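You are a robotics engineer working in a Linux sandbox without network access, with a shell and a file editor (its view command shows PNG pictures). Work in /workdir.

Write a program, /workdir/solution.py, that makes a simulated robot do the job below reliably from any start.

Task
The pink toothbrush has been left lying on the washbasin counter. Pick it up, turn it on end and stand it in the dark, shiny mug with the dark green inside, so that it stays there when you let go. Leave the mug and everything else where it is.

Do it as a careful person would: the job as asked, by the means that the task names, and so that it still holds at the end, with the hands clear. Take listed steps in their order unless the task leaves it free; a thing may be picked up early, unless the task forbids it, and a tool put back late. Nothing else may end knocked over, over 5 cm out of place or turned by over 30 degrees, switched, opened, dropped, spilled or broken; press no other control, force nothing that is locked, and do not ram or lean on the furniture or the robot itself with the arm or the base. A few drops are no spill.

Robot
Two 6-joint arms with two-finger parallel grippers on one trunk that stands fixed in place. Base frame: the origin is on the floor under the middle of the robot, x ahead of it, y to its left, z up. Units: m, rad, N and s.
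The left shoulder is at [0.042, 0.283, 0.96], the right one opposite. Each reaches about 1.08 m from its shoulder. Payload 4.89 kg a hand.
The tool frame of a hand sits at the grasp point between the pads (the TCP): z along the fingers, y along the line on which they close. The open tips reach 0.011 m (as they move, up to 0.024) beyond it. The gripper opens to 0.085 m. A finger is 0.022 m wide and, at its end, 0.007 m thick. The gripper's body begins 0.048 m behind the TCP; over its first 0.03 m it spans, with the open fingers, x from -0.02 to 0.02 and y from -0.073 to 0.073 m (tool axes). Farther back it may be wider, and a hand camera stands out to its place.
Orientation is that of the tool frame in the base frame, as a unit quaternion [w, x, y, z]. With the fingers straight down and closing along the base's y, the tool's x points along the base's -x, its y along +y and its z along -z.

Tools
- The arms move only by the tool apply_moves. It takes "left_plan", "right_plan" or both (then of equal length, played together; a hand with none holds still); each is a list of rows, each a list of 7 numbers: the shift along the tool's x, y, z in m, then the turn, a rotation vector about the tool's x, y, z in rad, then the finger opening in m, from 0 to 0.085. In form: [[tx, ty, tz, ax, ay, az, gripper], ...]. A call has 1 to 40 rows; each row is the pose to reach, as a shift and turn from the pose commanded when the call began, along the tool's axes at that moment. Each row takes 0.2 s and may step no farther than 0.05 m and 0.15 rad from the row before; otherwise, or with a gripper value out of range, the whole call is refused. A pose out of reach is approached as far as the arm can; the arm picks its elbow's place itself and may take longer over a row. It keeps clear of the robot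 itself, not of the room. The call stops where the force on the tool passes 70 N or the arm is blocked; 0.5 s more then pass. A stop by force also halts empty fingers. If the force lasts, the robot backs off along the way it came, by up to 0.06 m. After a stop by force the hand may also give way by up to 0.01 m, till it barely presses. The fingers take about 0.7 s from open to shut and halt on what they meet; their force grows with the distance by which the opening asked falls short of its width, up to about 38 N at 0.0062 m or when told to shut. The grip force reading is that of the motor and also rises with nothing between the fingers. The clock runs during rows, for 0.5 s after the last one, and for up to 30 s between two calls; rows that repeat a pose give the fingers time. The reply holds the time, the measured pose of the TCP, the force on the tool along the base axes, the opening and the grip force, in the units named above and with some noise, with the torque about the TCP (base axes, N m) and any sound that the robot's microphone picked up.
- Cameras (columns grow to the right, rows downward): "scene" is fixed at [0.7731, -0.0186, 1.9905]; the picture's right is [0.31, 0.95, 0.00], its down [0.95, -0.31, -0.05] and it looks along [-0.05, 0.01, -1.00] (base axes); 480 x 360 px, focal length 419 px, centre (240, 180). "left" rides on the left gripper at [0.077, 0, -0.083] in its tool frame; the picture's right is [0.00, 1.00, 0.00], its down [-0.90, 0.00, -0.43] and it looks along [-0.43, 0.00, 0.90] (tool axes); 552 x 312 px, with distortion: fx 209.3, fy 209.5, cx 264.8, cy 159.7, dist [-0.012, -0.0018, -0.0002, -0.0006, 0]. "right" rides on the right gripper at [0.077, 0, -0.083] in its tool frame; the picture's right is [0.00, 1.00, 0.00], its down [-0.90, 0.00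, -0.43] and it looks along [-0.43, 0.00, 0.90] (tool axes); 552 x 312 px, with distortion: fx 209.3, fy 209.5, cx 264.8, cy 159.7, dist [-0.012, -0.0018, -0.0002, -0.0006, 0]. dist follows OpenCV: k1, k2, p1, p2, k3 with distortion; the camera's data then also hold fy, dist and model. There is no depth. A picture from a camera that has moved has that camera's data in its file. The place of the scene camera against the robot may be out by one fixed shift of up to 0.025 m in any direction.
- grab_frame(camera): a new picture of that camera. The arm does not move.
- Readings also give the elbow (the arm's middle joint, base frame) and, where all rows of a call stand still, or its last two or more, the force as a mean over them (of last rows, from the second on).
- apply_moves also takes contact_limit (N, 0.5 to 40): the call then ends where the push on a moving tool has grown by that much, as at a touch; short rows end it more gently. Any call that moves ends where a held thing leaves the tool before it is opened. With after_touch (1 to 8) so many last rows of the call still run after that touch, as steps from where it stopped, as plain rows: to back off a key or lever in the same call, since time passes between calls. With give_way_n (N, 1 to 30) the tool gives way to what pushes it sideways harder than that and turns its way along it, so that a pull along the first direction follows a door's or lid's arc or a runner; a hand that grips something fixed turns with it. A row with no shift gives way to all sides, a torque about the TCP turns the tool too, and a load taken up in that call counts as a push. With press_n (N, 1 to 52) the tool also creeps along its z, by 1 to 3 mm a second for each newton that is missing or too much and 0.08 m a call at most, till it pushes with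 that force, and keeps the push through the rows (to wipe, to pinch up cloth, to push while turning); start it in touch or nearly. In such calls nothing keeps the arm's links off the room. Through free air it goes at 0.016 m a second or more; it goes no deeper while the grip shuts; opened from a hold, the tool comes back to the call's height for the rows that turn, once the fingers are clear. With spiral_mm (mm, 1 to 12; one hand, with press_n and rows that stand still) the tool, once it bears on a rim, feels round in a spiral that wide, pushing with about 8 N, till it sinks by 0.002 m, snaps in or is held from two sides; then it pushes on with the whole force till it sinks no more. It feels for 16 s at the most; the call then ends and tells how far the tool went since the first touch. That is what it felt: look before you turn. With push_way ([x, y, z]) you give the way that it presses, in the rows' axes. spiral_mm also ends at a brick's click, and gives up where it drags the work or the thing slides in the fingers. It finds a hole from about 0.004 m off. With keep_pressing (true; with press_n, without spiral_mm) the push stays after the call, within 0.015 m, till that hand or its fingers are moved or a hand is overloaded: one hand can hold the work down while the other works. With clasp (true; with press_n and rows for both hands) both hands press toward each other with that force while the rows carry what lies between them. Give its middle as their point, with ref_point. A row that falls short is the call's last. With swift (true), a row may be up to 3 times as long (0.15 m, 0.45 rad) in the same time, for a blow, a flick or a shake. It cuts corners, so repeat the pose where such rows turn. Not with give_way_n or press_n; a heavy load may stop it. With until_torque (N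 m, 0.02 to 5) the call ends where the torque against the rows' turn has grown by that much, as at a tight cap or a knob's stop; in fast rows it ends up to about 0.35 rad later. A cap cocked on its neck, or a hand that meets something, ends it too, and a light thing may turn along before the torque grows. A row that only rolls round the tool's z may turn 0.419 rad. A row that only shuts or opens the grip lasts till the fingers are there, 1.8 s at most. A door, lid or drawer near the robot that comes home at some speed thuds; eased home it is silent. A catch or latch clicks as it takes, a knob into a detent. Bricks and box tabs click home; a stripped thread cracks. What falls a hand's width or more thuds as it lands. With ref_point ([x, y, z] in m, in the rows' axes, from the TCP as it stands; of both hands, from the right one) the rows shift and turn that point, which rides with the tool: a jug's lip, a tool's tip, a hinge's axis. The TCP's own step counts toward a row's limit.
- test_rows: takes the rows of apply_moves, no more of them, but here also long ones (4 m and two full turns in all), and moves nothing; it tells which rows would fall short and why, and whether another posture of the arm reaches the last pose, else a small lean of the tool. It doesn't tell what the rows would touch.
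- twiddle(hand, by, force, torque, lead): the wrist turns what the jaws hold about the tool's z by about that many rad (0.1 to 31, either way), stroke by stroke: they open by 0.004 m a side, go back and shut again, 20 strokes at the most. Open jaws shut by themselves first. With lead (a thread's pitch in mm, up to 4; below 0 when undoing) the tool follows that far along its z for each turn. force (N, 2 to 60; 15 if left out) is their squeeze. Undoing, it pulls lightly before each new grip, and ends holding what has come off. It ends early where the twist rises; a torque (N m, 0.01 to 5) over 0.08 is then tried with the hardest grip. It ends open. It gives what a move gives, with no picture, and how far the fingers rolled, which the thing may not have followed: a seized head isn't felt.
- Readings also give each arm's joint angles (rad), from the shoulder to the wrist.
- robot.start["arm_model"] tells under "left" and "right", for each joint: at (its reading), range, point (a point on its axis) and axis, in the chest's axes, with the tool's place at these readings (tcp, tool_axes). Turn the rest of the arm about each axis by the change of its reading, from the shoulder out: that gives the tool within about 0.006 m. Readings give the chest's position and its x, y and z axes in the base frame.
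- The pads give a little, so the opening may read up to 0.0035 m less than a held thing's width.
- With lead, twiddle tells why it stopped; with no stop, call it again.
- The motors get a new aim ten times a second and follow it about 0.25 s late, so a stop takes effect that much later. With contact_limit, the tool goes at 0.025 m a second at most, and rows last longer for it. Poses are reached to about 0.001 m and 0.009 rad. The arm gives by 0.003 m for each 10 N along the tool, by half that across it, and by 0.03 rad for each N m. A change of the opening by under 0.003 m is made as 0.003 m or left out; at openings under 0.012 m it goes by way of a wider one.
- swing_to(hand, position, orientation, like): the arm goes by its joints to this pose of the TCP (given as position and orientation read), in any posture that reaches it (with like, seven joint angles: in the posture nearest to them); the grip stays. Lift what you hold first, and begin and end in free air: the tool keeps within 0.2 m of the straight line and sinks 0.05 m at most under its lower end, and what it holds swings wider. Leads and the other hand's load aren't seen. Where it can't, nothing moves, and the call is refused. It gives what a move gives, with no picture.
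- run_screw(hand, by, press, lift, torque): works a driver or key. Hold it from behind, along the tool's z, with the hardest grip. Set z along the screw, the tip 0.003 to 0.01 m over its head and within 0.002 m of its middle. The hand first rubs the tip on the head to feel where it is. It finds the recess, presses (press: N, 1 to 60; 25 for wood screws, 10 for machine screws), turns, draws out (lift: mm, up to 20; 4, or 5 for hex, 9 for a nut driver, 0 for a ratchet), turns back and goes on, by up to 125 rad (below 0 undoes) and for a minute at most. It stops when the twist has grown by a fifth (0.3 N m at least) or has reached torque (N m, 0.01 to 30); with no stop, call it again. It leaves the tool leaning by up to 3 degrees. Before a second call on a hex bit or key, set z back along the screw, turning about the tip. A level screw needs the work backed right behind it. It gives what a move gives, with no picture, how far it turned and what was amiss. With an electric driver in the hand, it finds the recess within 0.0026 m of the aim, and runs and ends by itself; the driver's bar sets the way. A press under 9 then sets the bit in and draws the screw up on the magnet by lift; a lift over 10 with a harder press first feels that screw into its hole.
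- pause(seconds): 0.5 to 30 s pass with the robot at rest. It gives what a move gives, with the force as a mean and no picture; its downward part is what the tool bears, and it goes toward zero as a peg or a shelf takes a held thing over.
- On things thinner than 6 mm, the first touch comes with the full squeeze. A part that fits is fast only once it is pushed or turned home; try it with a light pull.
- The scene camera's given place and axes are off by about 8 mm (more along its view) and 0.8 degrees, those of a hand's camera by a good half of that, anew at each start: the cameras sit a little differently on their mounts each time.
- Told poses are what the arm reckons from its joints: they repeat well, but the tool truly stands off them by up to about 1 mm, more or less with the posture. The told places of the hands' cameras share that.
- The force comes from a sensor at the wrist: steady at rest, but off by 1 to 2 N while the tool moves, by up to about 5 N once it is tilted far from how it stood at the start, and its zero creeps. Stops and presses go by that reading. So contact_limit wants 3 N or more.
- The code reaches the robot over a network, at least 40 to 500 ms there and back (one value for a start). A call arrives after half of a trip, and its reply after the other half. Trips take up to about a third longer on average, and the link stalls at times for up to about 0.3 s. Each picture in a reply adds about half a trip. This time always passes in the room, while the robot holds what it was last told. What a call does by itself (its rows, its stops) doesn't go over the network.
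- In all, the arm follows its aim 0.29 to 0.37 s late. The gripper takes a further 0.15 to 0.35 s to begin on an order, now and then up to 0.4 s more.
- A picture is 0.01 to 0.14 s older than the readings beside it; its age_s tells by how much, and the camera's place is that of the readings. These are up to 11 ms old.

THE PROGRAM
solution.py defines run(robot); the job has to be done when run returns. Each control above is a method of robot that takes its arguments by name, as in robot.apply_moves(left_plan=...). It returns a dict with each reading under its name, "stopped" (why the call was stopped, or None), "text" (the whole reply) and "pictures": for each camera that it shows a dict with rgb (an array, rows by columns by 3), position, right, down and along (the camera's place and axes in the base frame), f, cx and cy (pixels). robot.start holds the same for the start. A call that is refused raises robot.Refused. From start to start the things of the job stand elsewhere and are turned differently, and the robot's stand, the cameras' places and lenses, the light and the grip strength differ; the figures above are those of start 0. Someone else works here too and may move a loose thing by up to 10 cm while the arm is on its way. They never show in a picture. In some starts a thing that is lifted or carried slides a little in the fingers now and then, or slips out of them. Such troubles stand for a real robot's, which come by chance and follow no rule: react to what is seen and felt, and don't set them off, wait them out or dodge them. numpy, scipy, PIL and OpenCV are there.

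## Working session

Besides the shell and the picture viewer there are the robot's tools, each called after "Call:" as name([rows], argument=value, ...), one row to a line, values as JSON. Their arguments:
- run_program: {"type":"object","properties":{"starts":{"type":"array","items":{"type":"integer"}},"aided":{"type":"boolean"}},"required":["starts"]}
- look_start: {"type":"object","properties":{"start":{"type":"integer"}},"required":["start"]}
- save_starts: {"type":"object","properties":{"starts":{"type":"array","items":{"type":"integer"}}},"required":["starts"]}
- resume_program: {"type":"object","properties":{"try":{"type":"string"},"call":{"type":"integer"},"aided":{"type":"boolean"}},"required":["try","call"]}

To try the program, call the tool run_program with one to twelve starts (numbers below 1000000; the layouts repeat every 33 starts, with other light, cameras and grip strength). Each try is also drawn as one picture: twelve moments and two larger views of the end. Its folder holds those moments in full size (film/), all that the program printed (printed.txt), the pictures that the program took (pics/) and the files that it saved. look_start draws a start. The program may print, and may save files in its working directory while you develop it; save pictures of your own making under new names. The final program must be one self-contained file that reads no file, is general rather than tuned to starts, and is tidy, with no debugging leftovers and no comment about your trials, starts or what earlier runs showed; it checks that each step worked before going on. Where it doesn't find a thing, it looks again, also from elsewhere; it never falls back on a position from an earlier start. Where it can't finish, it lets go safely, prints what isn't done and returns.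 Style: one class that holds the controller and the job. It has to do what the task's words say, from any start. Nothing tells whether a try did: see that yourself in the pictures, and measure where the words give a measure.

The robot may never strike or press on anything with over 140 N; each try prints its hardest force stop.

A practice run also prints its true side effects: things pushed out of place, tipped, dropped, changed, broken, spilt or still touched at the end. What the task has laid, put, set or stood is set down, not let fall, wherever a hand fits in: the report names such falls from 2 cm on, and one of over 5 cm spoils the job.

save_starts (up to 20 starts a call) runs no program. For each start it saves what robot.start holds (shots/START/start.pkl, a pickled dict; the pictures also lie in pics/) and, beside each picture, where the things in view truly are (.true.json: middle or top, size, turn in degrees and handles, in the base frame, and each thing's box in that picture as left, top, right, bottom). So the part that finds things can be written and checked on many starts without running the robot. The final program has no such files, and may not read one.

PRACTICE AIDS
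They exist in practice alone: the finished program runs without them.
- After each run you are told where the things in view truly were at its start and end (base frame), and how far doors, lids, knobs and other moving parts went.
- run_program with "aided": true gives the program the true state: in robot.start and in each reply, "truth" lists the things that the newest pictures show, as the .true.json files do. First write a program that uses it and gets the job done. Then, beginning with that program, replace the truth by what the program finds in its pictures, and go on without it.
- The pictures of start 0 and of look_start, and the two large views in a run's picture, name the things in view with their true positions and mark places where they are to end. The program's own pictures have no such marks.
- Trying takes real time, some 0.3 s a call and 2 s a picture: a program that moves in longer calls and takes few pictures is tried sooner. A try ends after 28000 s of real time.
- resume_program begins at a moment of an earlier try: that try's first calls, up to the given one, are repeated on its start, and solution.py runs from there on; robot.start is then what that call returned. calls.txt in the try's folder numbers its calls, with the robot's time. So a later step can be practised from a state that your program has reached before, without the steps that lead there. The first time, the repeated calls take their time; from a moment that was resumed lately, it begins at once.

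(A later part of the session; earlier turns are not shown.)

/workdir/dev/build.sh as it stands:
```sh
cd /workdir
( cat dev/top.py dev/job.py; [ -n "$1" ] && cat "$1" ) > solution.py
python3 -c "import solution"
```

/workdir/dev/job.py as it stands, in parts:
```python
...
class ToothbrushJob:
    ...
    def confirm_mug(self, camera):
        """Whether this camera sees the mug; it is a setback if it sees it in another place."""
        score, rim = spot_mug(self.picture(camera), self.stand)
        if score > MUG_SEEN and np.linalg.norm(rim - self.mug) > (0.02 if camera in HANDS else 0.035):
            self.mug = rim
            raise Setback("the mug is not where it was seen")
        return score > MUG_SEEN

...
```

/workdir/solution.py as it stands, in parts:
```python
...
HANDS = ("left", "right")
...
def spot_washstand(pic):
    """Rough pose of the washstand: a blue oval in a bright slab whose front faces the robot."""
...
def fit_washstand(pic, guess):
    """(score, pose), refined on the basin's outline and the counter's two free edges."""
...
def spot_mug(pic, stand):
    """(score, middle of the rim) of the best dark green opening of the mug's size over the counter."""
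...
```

View /workdir/dev/miss011.png

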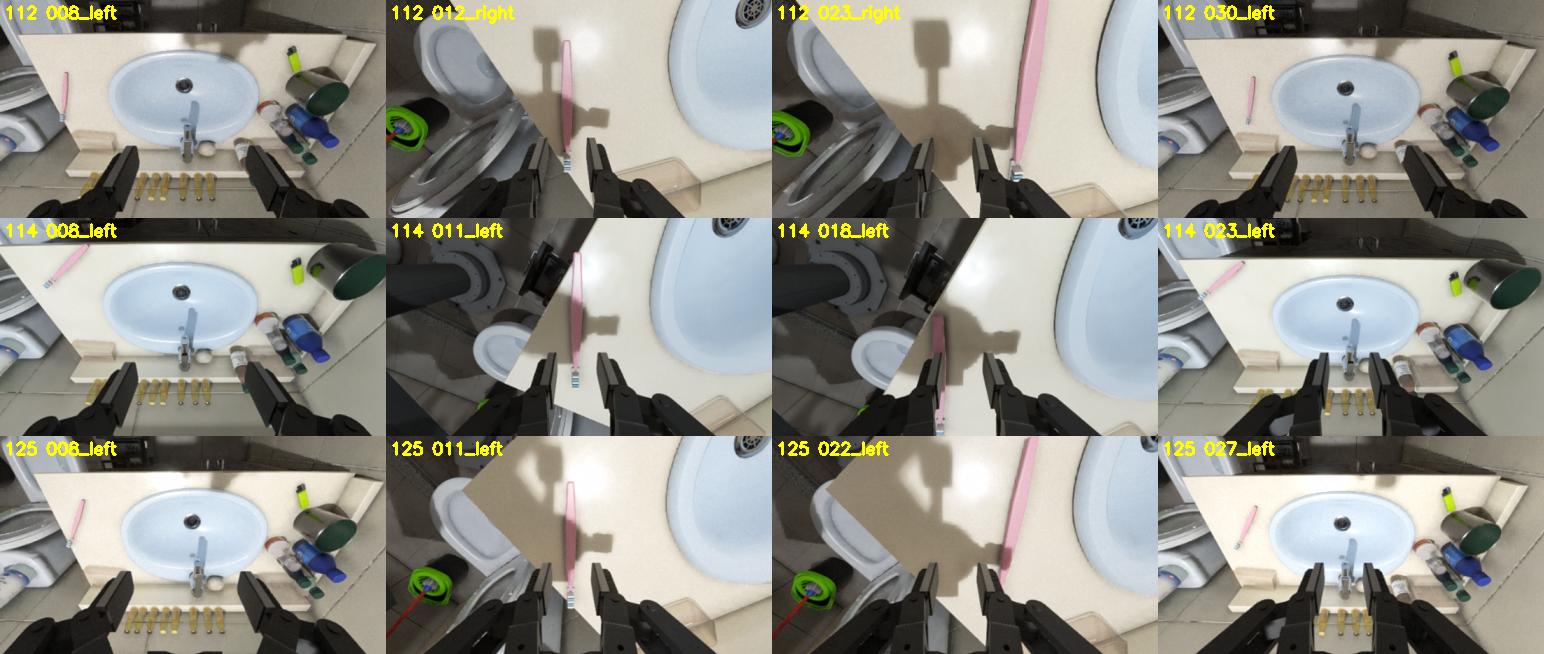

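Call:
run_program(starts=[330,334,335,337,339,341,346,349,351,355,358,360])

```text
start 330: the program ran to its end; ended at 111 s after 58 calls; force stops 0; side effects: none; picture: runs/012_start330/film.png
truly, at the start (base frame, m): toothbrush middle [0.555, -0.276, 0.844], turned -90.0 degrees; tooth mug middle [1.07, 0.193, 0.887], turned -51.0 degrees
truly, at the end (base frame, m): toothbrush middle [1.045, 0.19, 0.915], turned 174.0 degrees; tooth mug middle [1.07, 0.193, 0.887], turned -51.0 degrees; bleach bottle cap middle [0.406, -0.813, 1.113], turned -165.0 degrees; bath cleaner bottle cap middle [0.527, -0.678, 1.058], turned -150.0 degrees; tile cleaner trigger middle [0.533, -0.737, 1.059], turned to -0.0 degrees (shut 0.0, open 22.0); bleach bottle middle [0.406, -0.813, 0.974], turned -165.0 degrees; bath cleaner bottle middle [0.527, -0.678, 0.946], turned -150.0 degrees; tile cleaner spray middle [0.513, -0.757, 0.97], turned -135.0 degrees
truly, parts that move: basin tap turns from 0 (shut) to 28 (open) degrees: -0 at the start, -0 to -0 on the way, -0 at the end; vanity top drawer slides from 0 (shut) to 160 (open) mm: 0 at the start, 0 to 0 on the way, 0 at the end; third hair clip jaw turns from 0 (shut) to 45 (open) degrees: -0 at the start, -0 to -0 on the way, -0 at the end; second hair clip jaw turns from 0 (shut) to 45 (open) degrees: -0 at the start, -0 to -0 on the way, -0 at the end; tile cleaner trigger turns from 0 (shut) to 22 (open) degrees: -0 at the start, -0 to -0 on the way, -0 at the end
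The toothbrush stands in the mug.

start 334: the program ran to its end; ended at 145 s after 77 calls; force stops 0; side effects: none; picture: runs/012_start334/film.png
truly, at the start (base frame, m): toothbrush middle [0.54, -0.293, 0.844], turned -38.0 degrees; tooth mug middle [1.044, 0.202, 0.887], turned 135.0 degrees; hair oil vial middle [0.791, -0.455, 0.976], turned 135.0 degrees; hair oil vial middle [0.812, -0.434, 0.976], turned 105.0 degrees; hair oil vial middle [0.859, -0.387, 0.976], turned 75.0 degrees; toothbrush dish middle [0.727, -0.416, 0.859], turned -141.0 degrees
truly, at the end (base frame, m): toothbrush middle [1.02, 0.208, 0.917], turned 177.0 degrees; tooth mug middle [1.044, 0.202, 0.887], turned 135.0 degrees; bleach bottle cap middle [0.371, -0.778, 1.113], turned -165.0 degrees; bath cleaner bottle cap middle [0.491, -0.643, 1.058], turned -150.0 degrees; tile cleaner trigger middle [0.498, -0.701, 1.059], turned to -0.0 degrees (shut 0.0, open 22.0); bleach bottle middle [0.371, -0.778, 0.974], turned -165.0 degrees; bath cleaner bottle middle [0.491, -0.643, 0.946], turned -150.0 degrees; tile cleaner spray middle [0.478, -0.721, 0.97], turned -135.0 degrees
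truly, parts that move: basin tap turns from 0 (shut) to 28 (open) degrees: -0 at the start, -0 to -0 on the way, -0 at the end; vanity top drawer slides from 0 (shut) to 160 (open) mm: 0 at the start, 0 to 0 on the way, 0 at the end; full flush button slides from 0 (shut) to 8 (open) mm: -0 at the start, -0 to -0 on the way, -0 at the end; half flush button slides from 0 (shut) to 8 (open) mm: -0 at the start, -0 to -0 on the way, -0 at the end; third hair clip jaw turns from 0 (shut) to 45 (open) degrees: -0 at the start, -0 to -0 on the way, -0 at the end; tile cleaner trigger turns from 0 (shut) to 22 (open) degrees: -0 at the start, -0 to -0 on the way, -0 at the end
Setback: the fingers did not close on the brush.
The toothbrush stands in the mug.

start 335: the program ran to its end; ended at 65 s after 34 calls; force stops 0; side effects: none; picture: runs/012_start335/film.png
truly, at the start (base frame, m): toothbrush middle [0.591, -0.291, 0.844], turned 148.0 degrees; tooth mug middle [1.079, 0.238, 0.887], turned 135.0 degrees; bath cleaner bottle cap middle [0.527, -0.607, 1.058], turned -150.0 degrees; hair oil vial middle [0.826, -0.42, 0.976], turned 135.0 degrees; hair oil vial middle [0.847, -0.399, 0.976], turned 105.0 degrees; hair oil vial middle [0.894, -0.351, 0.976], turned 75.0 degrees; toothbrush dish middle [0.762, -0.38, 0.859], turned -141.0 degrees; tile cleaner trigger middle [0.533, -0.666, 1.059], turned to -0.0 degrees (shut 0.0, open 22.0); hair oil vial middle [0.916, -0.33, 0.976], turned 45.0 degrees; bath cleaner bottle middle [0.527, -0.607, 0.946], turned -150.0 degrees; hair oil vial middle [0.944, -0.302, 0.976], turned 15.0 degrees
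truly, at the end (base frame, m): toothbrush middle [1.058, 0.241, 0.916], turned 176.0 degrees; tooth mug middle [1.079, 0.238, 0.887], turned 135.0 degrees; bleach bottle cap middle [0.406, -0.742, 1.113], turned -165.0 degrees; bath cleaner bottle cap middle [0.527, -0.607, 1.058], turned -150.0 degrees; tile cleaner trigger middle [0.533, -0.666, 1.059], turned to -0.0 degrees (shut 0.0, open 22.0); bleach bottle middle [0.406, -0.742, 0.974], turned -165.0 degrees; tile cleaner spray middle [0.513, -0.686, 0.97], turned -135.0 degrees; bath cleaner bottle middle [0.527, -0.607, 0.946], turned -150.0 degrees
truly, parts that move: tile cleaner trigger turns from 0 (shut) to 22 (open) degrees: -0 at the start, -0 to -0 on the way, -0 at the end; basin tap turns from 0 (shut) to 28 (open) degrees: -0 at the start, -0 to -0 on the way, -0 at the end; vanity top drawer slides from 0 (shut) to 160 (open) mm: 0 at the start, 0 to 0 on the way, 0 at the end; full flush button slides from 0 (shut) to 8 (open) mm: -0 at the start, -0 to -0 on the way, -0 at the end; half flush button slides from 0 (shut) to 8 (open) mm: -0 at the start, -0 to -0 on the way, -0 at the end
The toothbrush stands in the mug.

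start 337: the program ran to its end; ended at 95 s after 50 calls; force stops 0; side effects: none; picture: runs/012_start337/film.png
truly, at the start (base frame, m): toothbrush middle [0.564, -0.224, 0.844], turned -116.0 degrees; tooth mug middle [1.079, 0.238, 0.887], turned 135.0 degrees; bath cleaner bottle cap middle [0.527, -0.607, 1.058], turned -150.0 degrees; hair oil vial middle [0.826, -0.42, 0.976], turned 135.0 degrees; bath cleaner bottle middle [0.527, -0.607, 0.946], turned -150.0 degrees; hair oil vial middle [0.847, -0.399, 0.976], turned 105.0 degrees; toothbrush dish middle [0.762, -0.38, 0.859], turned -141.0 degrees
truly, at the end (base frame, m): toothbrush middle [1.056, 0.242, 0.917], turned 178.0 degrees; tooth mug middle [1.079, 0.238, 0.887], turned 135.0 degrees; bleach bottle cap middle [0.406, -0.742, 1.113], turned -165.0 degrees; bath cleaner bottle cap middle [0.527, -0.607, 1.058], turned -150.0 degrees; tile cleaner trigger middle [0.533, -0.666, 1.059], turned to -0.0 degrees (shut 0.0, open 22.0); bleach bottle middle [0.406, -0.742, 0.974], turned -165.0 degrees; tile cleaner spray middle [0.513, -0.686, 0.97], turned -135.0 degrees; bath cleaner bottle middle [0.527, -0.607, 0.946], turned -150.0 degrees
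truly, parts that move: basin tap turns from 0 (shut) to 28 (open) degrees: -0 at the start, -0 to -0 on the way, -0 at the end; vanity top drawer slides from 0 (shut) to 160 (open) mm: 0 at the start, 0 to 0 on the way, 0 at the end; second hair clip jaw turns from 0 (shut) to 45 (open) degrees: -0 at the start, -0 to -0 on the way, -0 at the end; full flush button slides from 0 (shut) to 8 (open) mm: -0 at the start, -0 to -0 on the way, -0 at the end; hair clip jaw turns from 0 (shut) to 45 (open) degrees: -0 at the start, -0 to -0 on the way, -0 at the end; tile cleaner trigger turns from 0 (shut) to 22 (open) degrees: -0 at the start, -0 to -0 on the way, -0 at the end
Setback: the fingers did not close on the brush.
The toothbrush stands in the mug.

start 339: the program ran to its end; ended at 83 s after 48 calls; force stops 0; side effects: none; picture: runs/012_start339/film.png
truly, at the start (base frame, m): toothbrush middle [0.535, -0.139, 0.844], turned 64.0 degrees; tooth mug middle [1.008, 0.238, 0.887], turned 135.0 degrees; hair oil vial middle [0.755, -0.42, 0.976], turned 135.0 degrees; hair oil vial middle [0.776, -0.399, 0.976], turned 105.0 degrees; hair oil vial middle [0.824, -0.351, 0.976], turned 75.0 degrees; hair oil vial middle [0.846, -0.33, 0.976], turned 45.0 degrees; toothbrush dish middle [0.692, -0.38, 0.859], turned -141.0 degrees; hair oil vial middle [0.873, -0.302, 0.976], turned 15.0 degrees; hair oil vial middle [0.902, -0.273, 0.976], turned -15.0 degrees
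truly, at the end (base frame, m): toothbrush middle [0.984, 0.244, 0.915], turned 179.0 degrees; tooth mug middle [1.008, 0.238, 0.887], turned 135.0 degrees; bleach bottle cap middle [0.335, -0.742, 1.113], turned -165.0 degrees; bath cleaner bottle cap middle [0.456, -0.607, 1.058], turned -150.0 degrees; tile cleaner trigger middle [0.463, -0.666, 1.059], turned to -0.0 degrees (shut 0.0, open 22.0); bleach bottle middle [0.335, -0.742, 0.974], turned -165.0 degrees; tile cleaner spray middle [0.443, -0.686, 0.97], turned -135.0 degrees; bath cleaner bottle middle [0.456, -0.607, 0.946], turned -150.0 degrees; full flush button middle [0.354, -0.65, 0.837], slid to -0.0 (shut 0.0, open 0.008)
truly, parts that move: basin tap turns from 0 (shut) to 28 (open) degrees: -0 at the start, -0 to -0 on the way, -0 at the end; vanity top drawer slides from 0 (shut) to 160 (open) mm: 0 at the start, 0 to 0 on the way, 0 at the end; full flush button slides from 0 (shut) to 8 (open) mm: -0 at the start, -0 to -0 on the way, -0 at the end; hair clip jaw turns from 0 (shut) to 45 (open) degrees: -0 at the start, -0 to -0 on the way, -0 at the end; tile cleaner trigger turns from 0 (shut) to 22 (open) degrees: -0 at the start, -0 to -0 on the way, -0 at the end
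Setback: the fingers did not close on the brush.
The toothbrush stands in the mug.

start 341: the program ran to its end; ended at 255 s after 152 calls; force stops 0; side effects: none; picture: runs/012_start341/film.png
truly, at the start (base frame, m): toothbrush middle [0.274, -0.494, 0.844], turned 65.0 degrees; tooth mug middle [0.981, -0.545, 0.887], turned 90.0 degrees; hair oil vial middle [0.337, -0.831, 0.976], turned 90.0 degrees; hair oil vial middle [0.367, -0.831, 0.976], turned 60.0 degrees
truly, at the end (base frame, m): toothbrush middle [0.963, -0.533, 0.916], turned 154.0 degrees; tooth mug middle [0.981, -0.545, 0.887], turned 90.0 degrees
truly, parts that move: basin tap turns from 0 (shut) to 28 (open) degrees: -0 at the start, -0 to -0 on the way, -0 at the end; vanity top drawer slides from 0 (shut) to 160 (open) mm: 0 at the start, 0 to 0 on the way, 0 at the end; second hair clip jaw turns from 0 (shut) to 45 (open) degrees: -0 at the start, -0 to -0 on the way, -0 at the end; third hair clip jaw turns from 0 (shut) to 45 (open) degrees: -0 at the start, -0 to -0 on the way, -0 at the end; hair clip jaw turns from 0 (shut) to 45 (open) degrees: -0 at the start, -0 to -0 on the way, -0 at the end; tile cleaner trigger turns from 0 (shut) to 22 (open) degrees: -0 at the start, -0 to -0 on the way, -0 at the end; full flush button slides from 0 (shut) to 8 (open) mm: -0 at the start, -0 to -0 on the way, -0 at the end
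Setback: the mug is not where it was seen.
Setback: the brush has slipped out of the fingers.
Setback: the brush has slipped out of the fingers.
Setback: the brush has slipped out of the fingers.
The toothbrush stands in the mug.

start 346: the program ran to its end; ended at 188 s after 102 calls; force stops 0; side effects: none; picture: runs/012_start346/film.png
truly, at the start (base frame, m): toothbrush middle [0.59, -0.098, 0.844], turned 138.0 degrees; tooth mug middle [0.984, 0.336, 0.887], turned 45.0 degrees; hair oil vial middle [0.791, -0.385, 0.976], turned 135.0 degrees; hair oil vial middle [0.812, -0.363, 0.976], turned 105.0 degrees; hair oil vial middle [0.859, -0.316, 0.976], turned 75.0 degrees; toothbrush dish middle [0.727, -0.345, 0.859], turned -141.0 degrees; hair oil vial middle [0.881, -0.294, 0.976], turned 45.0 degrees; hair oil vial middle [0.909, -0.267, 0.976], turned 15.0 degrees
truly, at the end (base frame, m): toothbrush middle [0.962, 0.327, 0.917], turned -176.0 degrees; tooth mug middle [0.984, 0.336, 0.887], turned 45.0 degrees; bath cleaner bottle cap middle [0.491, -0.572, 1.058], turned -150.0 degrees; bleach bottle middle [0.371, -0.707, 0.974], turned -165.0 degrees; tile cleaner spray middle [0.478, -0.651, 0.97], turned -135.0 degrees; bath cleaner bottle middle [0.491, -0.572, 0.946], turned -150.0 degrees
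truly, parts that move: basin tap turns from 0 (shut) to 28 (open) degrees: -0 at the start, -0 to -0 on the way, -0 at the end; vanity top drawer slides from 0 (shut) to 160 (open) mm: 0 at the start, 0 to 0 on the way, 0 at the end; hair clip jaw turns from 0 (shut) to 45 (open) degrees: -0 at the start, -0 to -0 on the way, -0 at the end; full flush button slides from 0 (shut) to 8 (open) mm: -0 at the start, -0 to -0 on the way, -0 at the end; half flush button slides from 0 (shut) to 8 (open) mm: -0 at the start, -0 to -0 on the way, -0 at the end; second hair clip jaw turns from 0 (shut) to 45 (open) degrees: -0 at the start, -0 to -0 on the way, -0 at the end
Setback: the fingers did not close on the brush.
Setback: the brush has slipped out of the fingers.
The toothbrush stands in the mug.

start 349: the program ran to its end; ended at 67 s after 38 calls; force stops 0; side effects: none; picture: runs/012_start349/film.png
truly, at the start (base frame, m): toothbrush middle [0.629, -0.274, 0.844], turned 132.0 degrees; tooth mug middle [1.079, 0.238, 0.887], turned 135.0 degrees
truly, at the end (base frame, m): toothbrush middle [1.055, 0.24, 0.915], turned 170.0 degrees; tooth mug middle [1.079, 0.238, 0.887], turned 135.0 degrees; bleach bottle cap middle [0.406, -0.742, 1.113], turned -165.0 degrees; bath cleaner bottle cap middle [0.527, -0.607, 1.058], turned -150.0 degrees; tile cleaner trigger middle [0.533, -0.666, 1.059], turned to -0.0 degrees (shut 0.0, open 22.0); bleach bottle middle [0.406, -0.742, 0.974], turned -165.0 degrees; tile cleaner spray middle [0.513, -0.686, 0.97], turned -135.0 degrees; bath cleaner bottle middle [0.527, -0.607, 0.946], turned -150.0 degrees
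truly, parts that move: tile cleaner trigger turns from 0 (shut) to 22 (open) degrees: -0 at the start, -0 to -0 on the way, -0 at the end; basin tap turns from 0 (shut) to 28 (open) degrees: -0 at the start, -0 to -0 on the way, -0 at the end; vanity top drawer slides from 0 (shut) to 160 (open) mm: 0 at the start, 0 to 0 on the way, 0 at the end; third hair clip jaw turns from 0 (shut) to 45 (open) degrees: -0 at the start, -0 to -0 on the way, -0 at the end
The toothbrush stands in the mug.

start 351: the program ran to its end; ended at 56 s after 32 calls; force stops 0; side effects: none; picture: runs/012_start351/film.png
truly, at the start (base frame, m): toothbrush middle [0.56, -0.242, 0.844], turned 21.0 degrees; tooth mug middle [1.079, 0.167, 0.887], turned 135.0 degrees; hair oil vial middle [0.826, -0.491, 0.976], turned 135.0 degrees; hair oil vial middle [0.847, -0.47, 0.976], turned 105.0 degrees; hair oil vial middle [0.894, -0.422, 0.976], turned 75.0 degrees; toothbrush dish middle [0.762, -0.451, 0.859], turned -141.0 degrees; hair oil vial middle [0.916, -0.4, 0.976], turned 45.0 degrees; bath cleaner bottle cap middle [0.527, -0.678, 1.058], turned -150.0 degrees; hair oil vial middle [0.944, -0.373, 0.976], turned 15.0 degrees; hair oil vial middle [0.973, -0.344, 0.976], turned -15.0 degrees; hair oil vial middle [0.998, -0.319, 0.976], turned -45.0 degrees; bath cleaner bottle middle [0.527, -0.678, 0.946], turned -150.0 degrees
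truly, at the end (base frame, m): toothbrush middle [1.058, 0.173, 0.917], turned 171.0 degrees; tooth mug middle [1.079, 0.167, 0.887], turned 135.0 degrees; bleach bottle cap middle [0.406, -0.813, 1.113], turned -165.0 degrees; bath cleaner bottle cap middle [0.527, -0.678, 1.058], turned -150.0 degrees; tile cleaner trigger middle [0.533, -0.737, 1.059], turned to -0.0 degrees (shut 0.0, open 22.0); bleach bottle middle [0.406, -0.813, 0.974], turned -165.0 degrees; bath cleaner bottle middle [0.527, -0.678, 0.946], turned -150.0 degrees; tile cleaner spray middle [0.513, -0.757, 0.97], turned -135.0 degrees
truly, parts that move: tile cleaner trigger turns from 0 (shut) to 22 (open) degrees: -0 at the start, -0 to -0 on the way, -0 at the end; basin tap turns from 0 (shut) to 28 (open) degrees: -0 at the start, -0 to -0 on the way, -0 at the end; vanity top drawer slides from 0 (shut) to 160 (open) mm: 0 at the start, 0 to 0 on the way, 0 at the end
The toothbrush stands in the mug.

start 355: the program ran to its end; ended at 62 s after 34 calls; force stops 0; side effects: none; picture: runs/012_start355/film.png
truly, at the start (base frame, m): toothbrush middle [0.552, -0.197, 0.844], turned 114.0 degrees; tooth mug middle [1.044, 0.202, 0.887], turned 135.0 degrees; bath cleaner bottle cap middle [0.491, -0.643, 1.058], turned -150.0 degrees; hair oil vial middle [0.791, -0.455, 0.976], turned 135.0 degrees; hair oil vial middle [0.812, -0.434, 0.976], turned 105.0 degrees; toothbrush dish middle [0.727, -0.416, 0.859], turned -141.0 degrees; hair oil vial middle [0.859, -0.387, 0.976], turned 75.0 degrees; hair oil vial middle [0.881, -0.365, 0.976], turned 45.0 degrees
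truly, at the end (base frame, m): toothbrush middle [1.02, 0.205, 0.916], turned 175.0 degrees; tooth mug middle [1.044, 0.202, 0.887], turned 135.0 degrees; bleach bottle cap middle [0.371, -0.778, 1.113], turned -165.0 degrees; bath cleaner bottle cap middle [0.491, -0.643, 1.058], turned -150.0 degrees; tile cleaner trigger middle [0.498, -0.701, 1.059], turned to -0.0 degrees (shut 0.0, open 22.0); bleach bottle middle [0.371, -0.778, 0.974], turned -165.0 degrees; bath cleaner bottle middle [0.491, -0.643, 0.946], turned -150.0 degrees; tile cleaner spray middle [0.478, -0.721, 0.97], turned -135.0 degrees
truly, parts that move: tile cleaner trigger turns from 0 (shut) to 22 (open) degrees: -0 at the start, -0 to -0 on the way, -0 at the end; basin tap turns from 0 (shut) to 28 (open) degrees: -0 at the start, -0 to -0 on the way, -0 at the end; vanity top drawer slides from 0 (shut) to 160 (open) mm: 0 at the start, 0 to 0 on the way, 0 at the end
The toothbrush stands in the mug.

start 358: the program ran to its end; ended at 75 s after 34 calls; force stops 0; side effects: none; picture: runs/012_start358/film.png
truly, at the start (base frame, m): toothbrush middle [0.697, -0.28, 0.844], turned 101.0 degrees; tooth mug middle [0.962, 0.175, 0.887], turned 49.0 degrees; bath cleaner bottle cap middle [0.562, -0.643, 1.058], turned -150.0 degrees
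truly, at the end (base frame, m): toothbrush middle [0.937, 0.177, 0.915], turned 178.0 degrees; tooth mug middle [0.962, 0.175, 0.887], turned 49.0 degrees; bleach bottle cap middle [0.441, -0.778, 1.113], turned -165.0 degrees; bath cleaner bottle cap middle [0.562, -0.643, 1.058], turned -150.0 degrees; tile cleaner trigger middle [0.569, -0.701, 1.059], turned to -0.0 degrees (shut 0.0, open 22.0); bleach bottle middle [0.441, -0.778, 0.974], turned -165.0 degrees; tile cleaner spray middle [0.549, -0.721, 0.97], turned -135.0 degrees; bath cleaner bottle middle [0.562, -0.643, 0.946], turned -150.0 degrees
truly, parts that move: basin tap turns from 0 (shut) to 28 (open) degrees: -0 at the start, -0 to -0 on the way, -0 at the end; vanity top drawer slides from 0 (shut) to 160 (open) mm: 0 at the start, 0 to 0 on the way, 0 at the end; tile cleaner trigger turns from 0 (shut) to 22 (open) degrees: -0 at the start, -0 to -0 on the way, -0 at the end
The toothbrush stands in the mug.

start 360: the program ran to its end; ended at 74 s after 34 calls; force stops 0; side effects: none; picture: runs/012_start360/film.png
truly, at the start (base frame, m): toothbrush middle [0.523, -0.246, 0.844], turned 116.0 degrees; tooth mug middle [1.044, 0.202, 0.887], turned 135.0 degrees; hair oil vial middle [0.791, -0.455, 0.976], turned 135.0 degrees; hair oil vial middle [0.812, -0.434, 0.976], turned 105.0 degrees
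truly, at the end (base frame, m): toothbrush middle [1.021, 0.208, 0.917], turned 175.0 degrees; tooth mug middle [1.044, 0.202, 0.887], turned 135.0 degrees; bleach bottle cap middle [0.371, -0.778, 1.113], turned -165.0 degrees; bath cleaner bottle cap middle [0.491, -0.643, 1.058], turned -150.0 degrees; tile cleaner trigger middle [0.498, -0.701, 1.059], turned to -0.0 degrees (shut 0.0, open 22.0); bleach bottle middle [0.371, -0.778, 0.974], turned -165.0 degrees; bath cleaner bottle middle [0.491, -0.643, 0.946], turned -150.0 degrees; tile cleaner spray middle [0.478, -0.721, 0.97], turned -135.0 degrees
truly, parts that move: basin tap turns from 0 (shut) to 28 (open) degrees: -0 at the start, -0 to -0 on the way, -0 at the end; vanity top drawer slides from 0 (shut) to 160 (open) mm: 0 at the start, 0 to 0 on the way, 0 at the end; hair clip jaw turns from 0 (shut) to 45 (open) degrees: -0 at the start, -0 to -0 on the way, -0 at the end; tile cleaner trigger turns from 0 (shut) to 22 (open) degrees: -0 at the start, -0 to -0 on the way, -0 at the end
The toothbrush stands in the mug.
```

```bash
cd /workdir && python3 - <<'E'
import glob,cv2,numpy as np,json,sys,os
sys.path.insert(0,'/workdir')
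import solution as S
np.set_printoptions(precision=3,suppress=True)
ims=[]
for d in sorted(glob.glob('/workdir/runs/012_*')):
    p=sorted(glob.glob(d+'/pics/*.png'))[-1]
    im=cv2.imread(p)[:220,135:395]
    cv2.putText(im,d.split('start')[-1],(4,18),0,0.6,(0,255,255),2)
    ims.append(im)
cv2.imwrite('/workdir/dev/ends012.png',np.vstack([np.hstack(ims[i:i+4]) for i in (0,4,8)]))
def load(p):
    pic=json.load(open(p[:-4]+'.json')); pic={k:(np.array(v) if isinstance(v,list) else v) for k,v in pic.items()}
    pic['rgb']=cv2.imread(p)[...,::-1].copy(); return pic
ps=[p for p in sorted(glob.glob('runs/012_start341/pics/*.png')) if not os.path.basename(p).startswith('000')]
pic=load(ps[2]); _,st=S.fit_washstand(pic,S.spot_washstand(pic))
for p in ps[:16]:
    pic=load(p); sc,rim=S.spot_mug(pic,st)
    print(os.path.basename(p),pic['position'],round(sc,2),rim,rim[:2]-[0.981,-0.545])
E
```

```text
001_scene.png [ 0.776 -0.011  1.954] 0.77 [ 0.992 -0.549  0.937] [ 0.011 -0.004]
002_scene.png [ 0.776 -0.011  1.954] 0.78 [ 0.991 -0.549  0.937] [ 0.01  -0.004]
006_right.png [ 0.642 -0.49   1.279] 0.91 [ 0.979 -0.546  0.937] [-0.002 -0.001]
007_right.png [ 0.643 -0.49   1.278] 0.92 [ 0.979 -0.546  0.937] [-0.002 -0.001]
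008_right.png [ 0.642 -0.49   1.278] 0.92 [ 0.979 -0.546  0.937] [-0.002 -0.001]
012_right.png [ 0.306 -0.451  1.035] 0.01 [ 0.272 -0.389  0.937] [-0.709  0.156]
020_right.png [ 0.278 -0.482  0.972] 0.0 [ 0.259 -0.453  0.937] [-0.722  0.092]
022_right.png [ 0.278 -0.482  1.003] 0.01 [ 0.178 -0.486  0.937] [-0.803  0.059]
026_right.png [ 0.449 -0.522  0.945] 0.05 [ 1.256 -0.755  0.937] [ 0.275 -0.21 ]
027_scene.png [ 0.776 -0.011  1.954] 0.78 [ 0.992 -0.55   0.937] [ 0.011 -0.005]
029_right.png [ 0.84 -0.48  1.03] 0.18 [ 1.118 -0.826  0.937] [ 0.137 -0.281]
032_right.png [ 0.84  -0.482  0.971] 0.73 [ 0.997 -0.547  0.937] [ 0.016 -0.002]
038_right.png [ 0.313 -0.519  1.002] 0.0 [ 0.281 -0.56   0.937] [-0.7   -0.015]
040_right.png [ 0.312 -0.519  0.988] 0.0 [ 0.288 -0.484  0.937] [-0.693  0.061]
045_right.png [ 0.289 -0.546  1.038] 0.01 [ 0.201 -0.481  0.937] [-0.78   0.064]
046_scene.png [ 0.776 -0.011  1.954] 0.77 [ 0.992 -0.55   0.937] [ 0.011 -0.005]
```

View /workdir/dev/ends012.png

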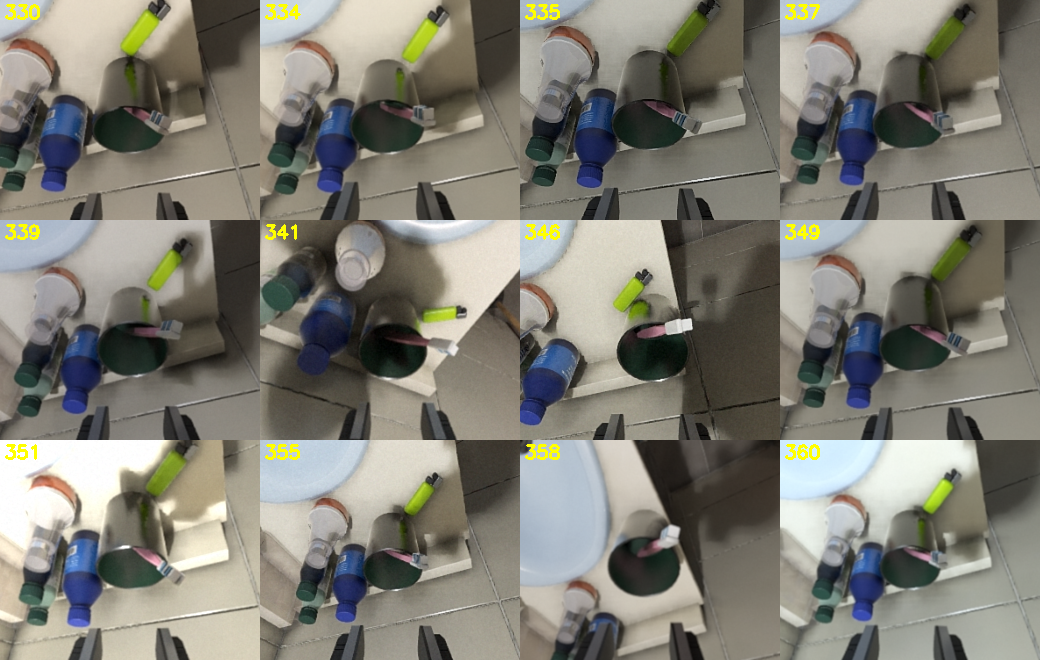

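```bash
cd /workdir && OMP_NUM_THREADS=1 python3 - <<'E'
import glob,cv2,numpy as np,json,sys,os,re
sys.path.insert(0,'/workdir')
import solution as S
np.set_printoptions(precision=3,suppress=True)
def load(p):
    pic=json.load(open(p[:-4]+'.json')); pic={k:(np.array(v) if isinstance(v,list) else v) for k,v in pic.items()}
    pic['rgb']=cv2.imread(p)[...,::-1].copy(); return pic
slips=0; tries=0; missed=0
for d in sorted(glob.glob('runs/01[12]_*')):
    ps=[p for p in sorted(glob.glob(d+'/pics/*.png')) if not os.path.basename(p).startswith('000') and 'scene' not in p]
    pic=load(ps[0]); _,st=S.fit_washstand(pic,S.spot_washstand(pic)); _,mug=S.spot_mug(load(ps[1]),st)
    pic=load(ps[-2]); sc,rim=S.spot_mug(pic,st)
    t=open(d+'/printed.txt').read(); n=t.count('slipped'); slips+=n; tries+=n>0; missed+=t.count('did not close')+t.count("fingers' way")
    print(d[-3:],'cam above rim %.3f'%(pic['position'][2]-0.937),'score %.2f'%sc,'offset %.3f'%np.linalg.norm(rim-mug))
print('slips',slips,'in',tries,'tries; failed grasps',missed)
E
cmp solution.py runs/012_start360/solution.py && echo unchanged
```

```text
101 cam above rim 0.044 score 0.83 offset 0.012
112 cam above rim 0.043 score 0.84 offset 0.009
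114 cam above rim 0.044 score 0.82 offset 0.005
116 cam above rim 0.044 score 0.84 offset 0.001
117 cam above rim 0.044 score 0.83 offset 0.010
119 cam above rim 0.044 score 0.83 offset 0.005
121 cam above rim 0.044 score 0.79 offset 0.007
125 cam above rim 0.044 score 0.80 offset 0.006
128 cam above rim 0.043 score 0.84 offset 0.005
130 cam above rim 0.044 score 0.84 offset 0.010
131 cam above rim 0.043 score 0.81 offset 0.009
140 cam above rim 0.044 score 0.78 offset 0.002
330 cam above rim 0.043 score 0.75 offset 0.002
334 cam above rim 0.043 score 0.88 offset 0.001
335 cam above rim 0.044 score 0.87 offset 0.008
337 cam above rim 0.033 score 0.75 offset 0.011
339 cam above rim 0.044 score 0.84 offset 0.003
341 cam above rim 0.044 score 0.82 offset 0.017
346 cam above rim 0.043 score 0.77 offset 0.005
349 cam above rim 0.042 score 0.83 offset 0.002
351 cam above rim 0.031 score 0.73 offset 0.004
355 cam above rim 0.044 score 0.84 offset 0.006
358 cam above rim 0.044 score 0.77 offset 0.008
360 cam above rim 0.043 score 0.84 offset 0.002
slips 10 in 5 tries; failed grasps 7
unchanged
```

```bash
cd /workdir && cp solution.py dev/solution_24of24.py && python3 - <<'E'
p='dev/job.py'; s=open(p).read()
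a='(0.02 if camera in HANDS else 0.035)'; assert s.count(a)==1
open(p,'w').write(s.replace(a,'(0.03 if camera in HANDS else 0.035)'))
E
bash dev/build.sh && diff dev/solution_24of24.py solution.py
```

```text
921c921
<         if score > MUG_SEEN and np.linalg.norm(rim - self.mug) > (0.02 if camera in HANDS else 0.035):
---
>         if score > MUG_SEEN and np.linalg.norm(rim - self.mug) > (0.03 if camera in HANDS else 0.035):
```

Call:
run_program(starts=[341])

```text
start 341: the program ran to its end; ended at 133 s after 76 calls; force stops 0; side effects: none; picture: runs/013_start341/film.png
truly, at the start (base frame, m): toothbrush middle [0.274, -0.494, 0.844], turned 65.0 degrees; tooth mug middle [0.981, -0.545, 0.887], turned 90.0 degrees; hair oil vial middle [0.337, -0.831, 0.976], turned 90.0 degrees; hair oil vial middle [0.367, -0.831, 0.976], turned 60.0 degrees
truly, at the end (base frame, m): toothbrush middle [0.962, -0.538, 0.917], turned 156.0 degrees; tooth mug middle [0.981, -0.545, 0.887], turned 90.0 degrees
truly, parts that move: basin tap turns from 0 (shut) to 28 (open) degrees: -0 at the start, -0 to -0 on the way, -0 at the end; vanity top drawer slides from 0 (shut) to 160 (open) mm: 0 at the start, 0 to 0 on the way, 0 at the end; second hair clip jaw turns from 0 (shut) to 45 (open) degrees: -0 at the start, -0 to -0 on the way, -0 at the end; third hair clip jaw turns from 0 (shut) to 45 (open) degrees: -0 at the start, -0 to -0 on the way, -0 at the end; hair clip jaw turns from 0 (shut) to 45 (open) degrees: -0 at the start, -0 to -0 on the way, -0 at the end
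Setback: the brush has slipped out of the fingers.
Setback: the brush has slipped out of the fingers.
The toothbrush stands in the mug.
```

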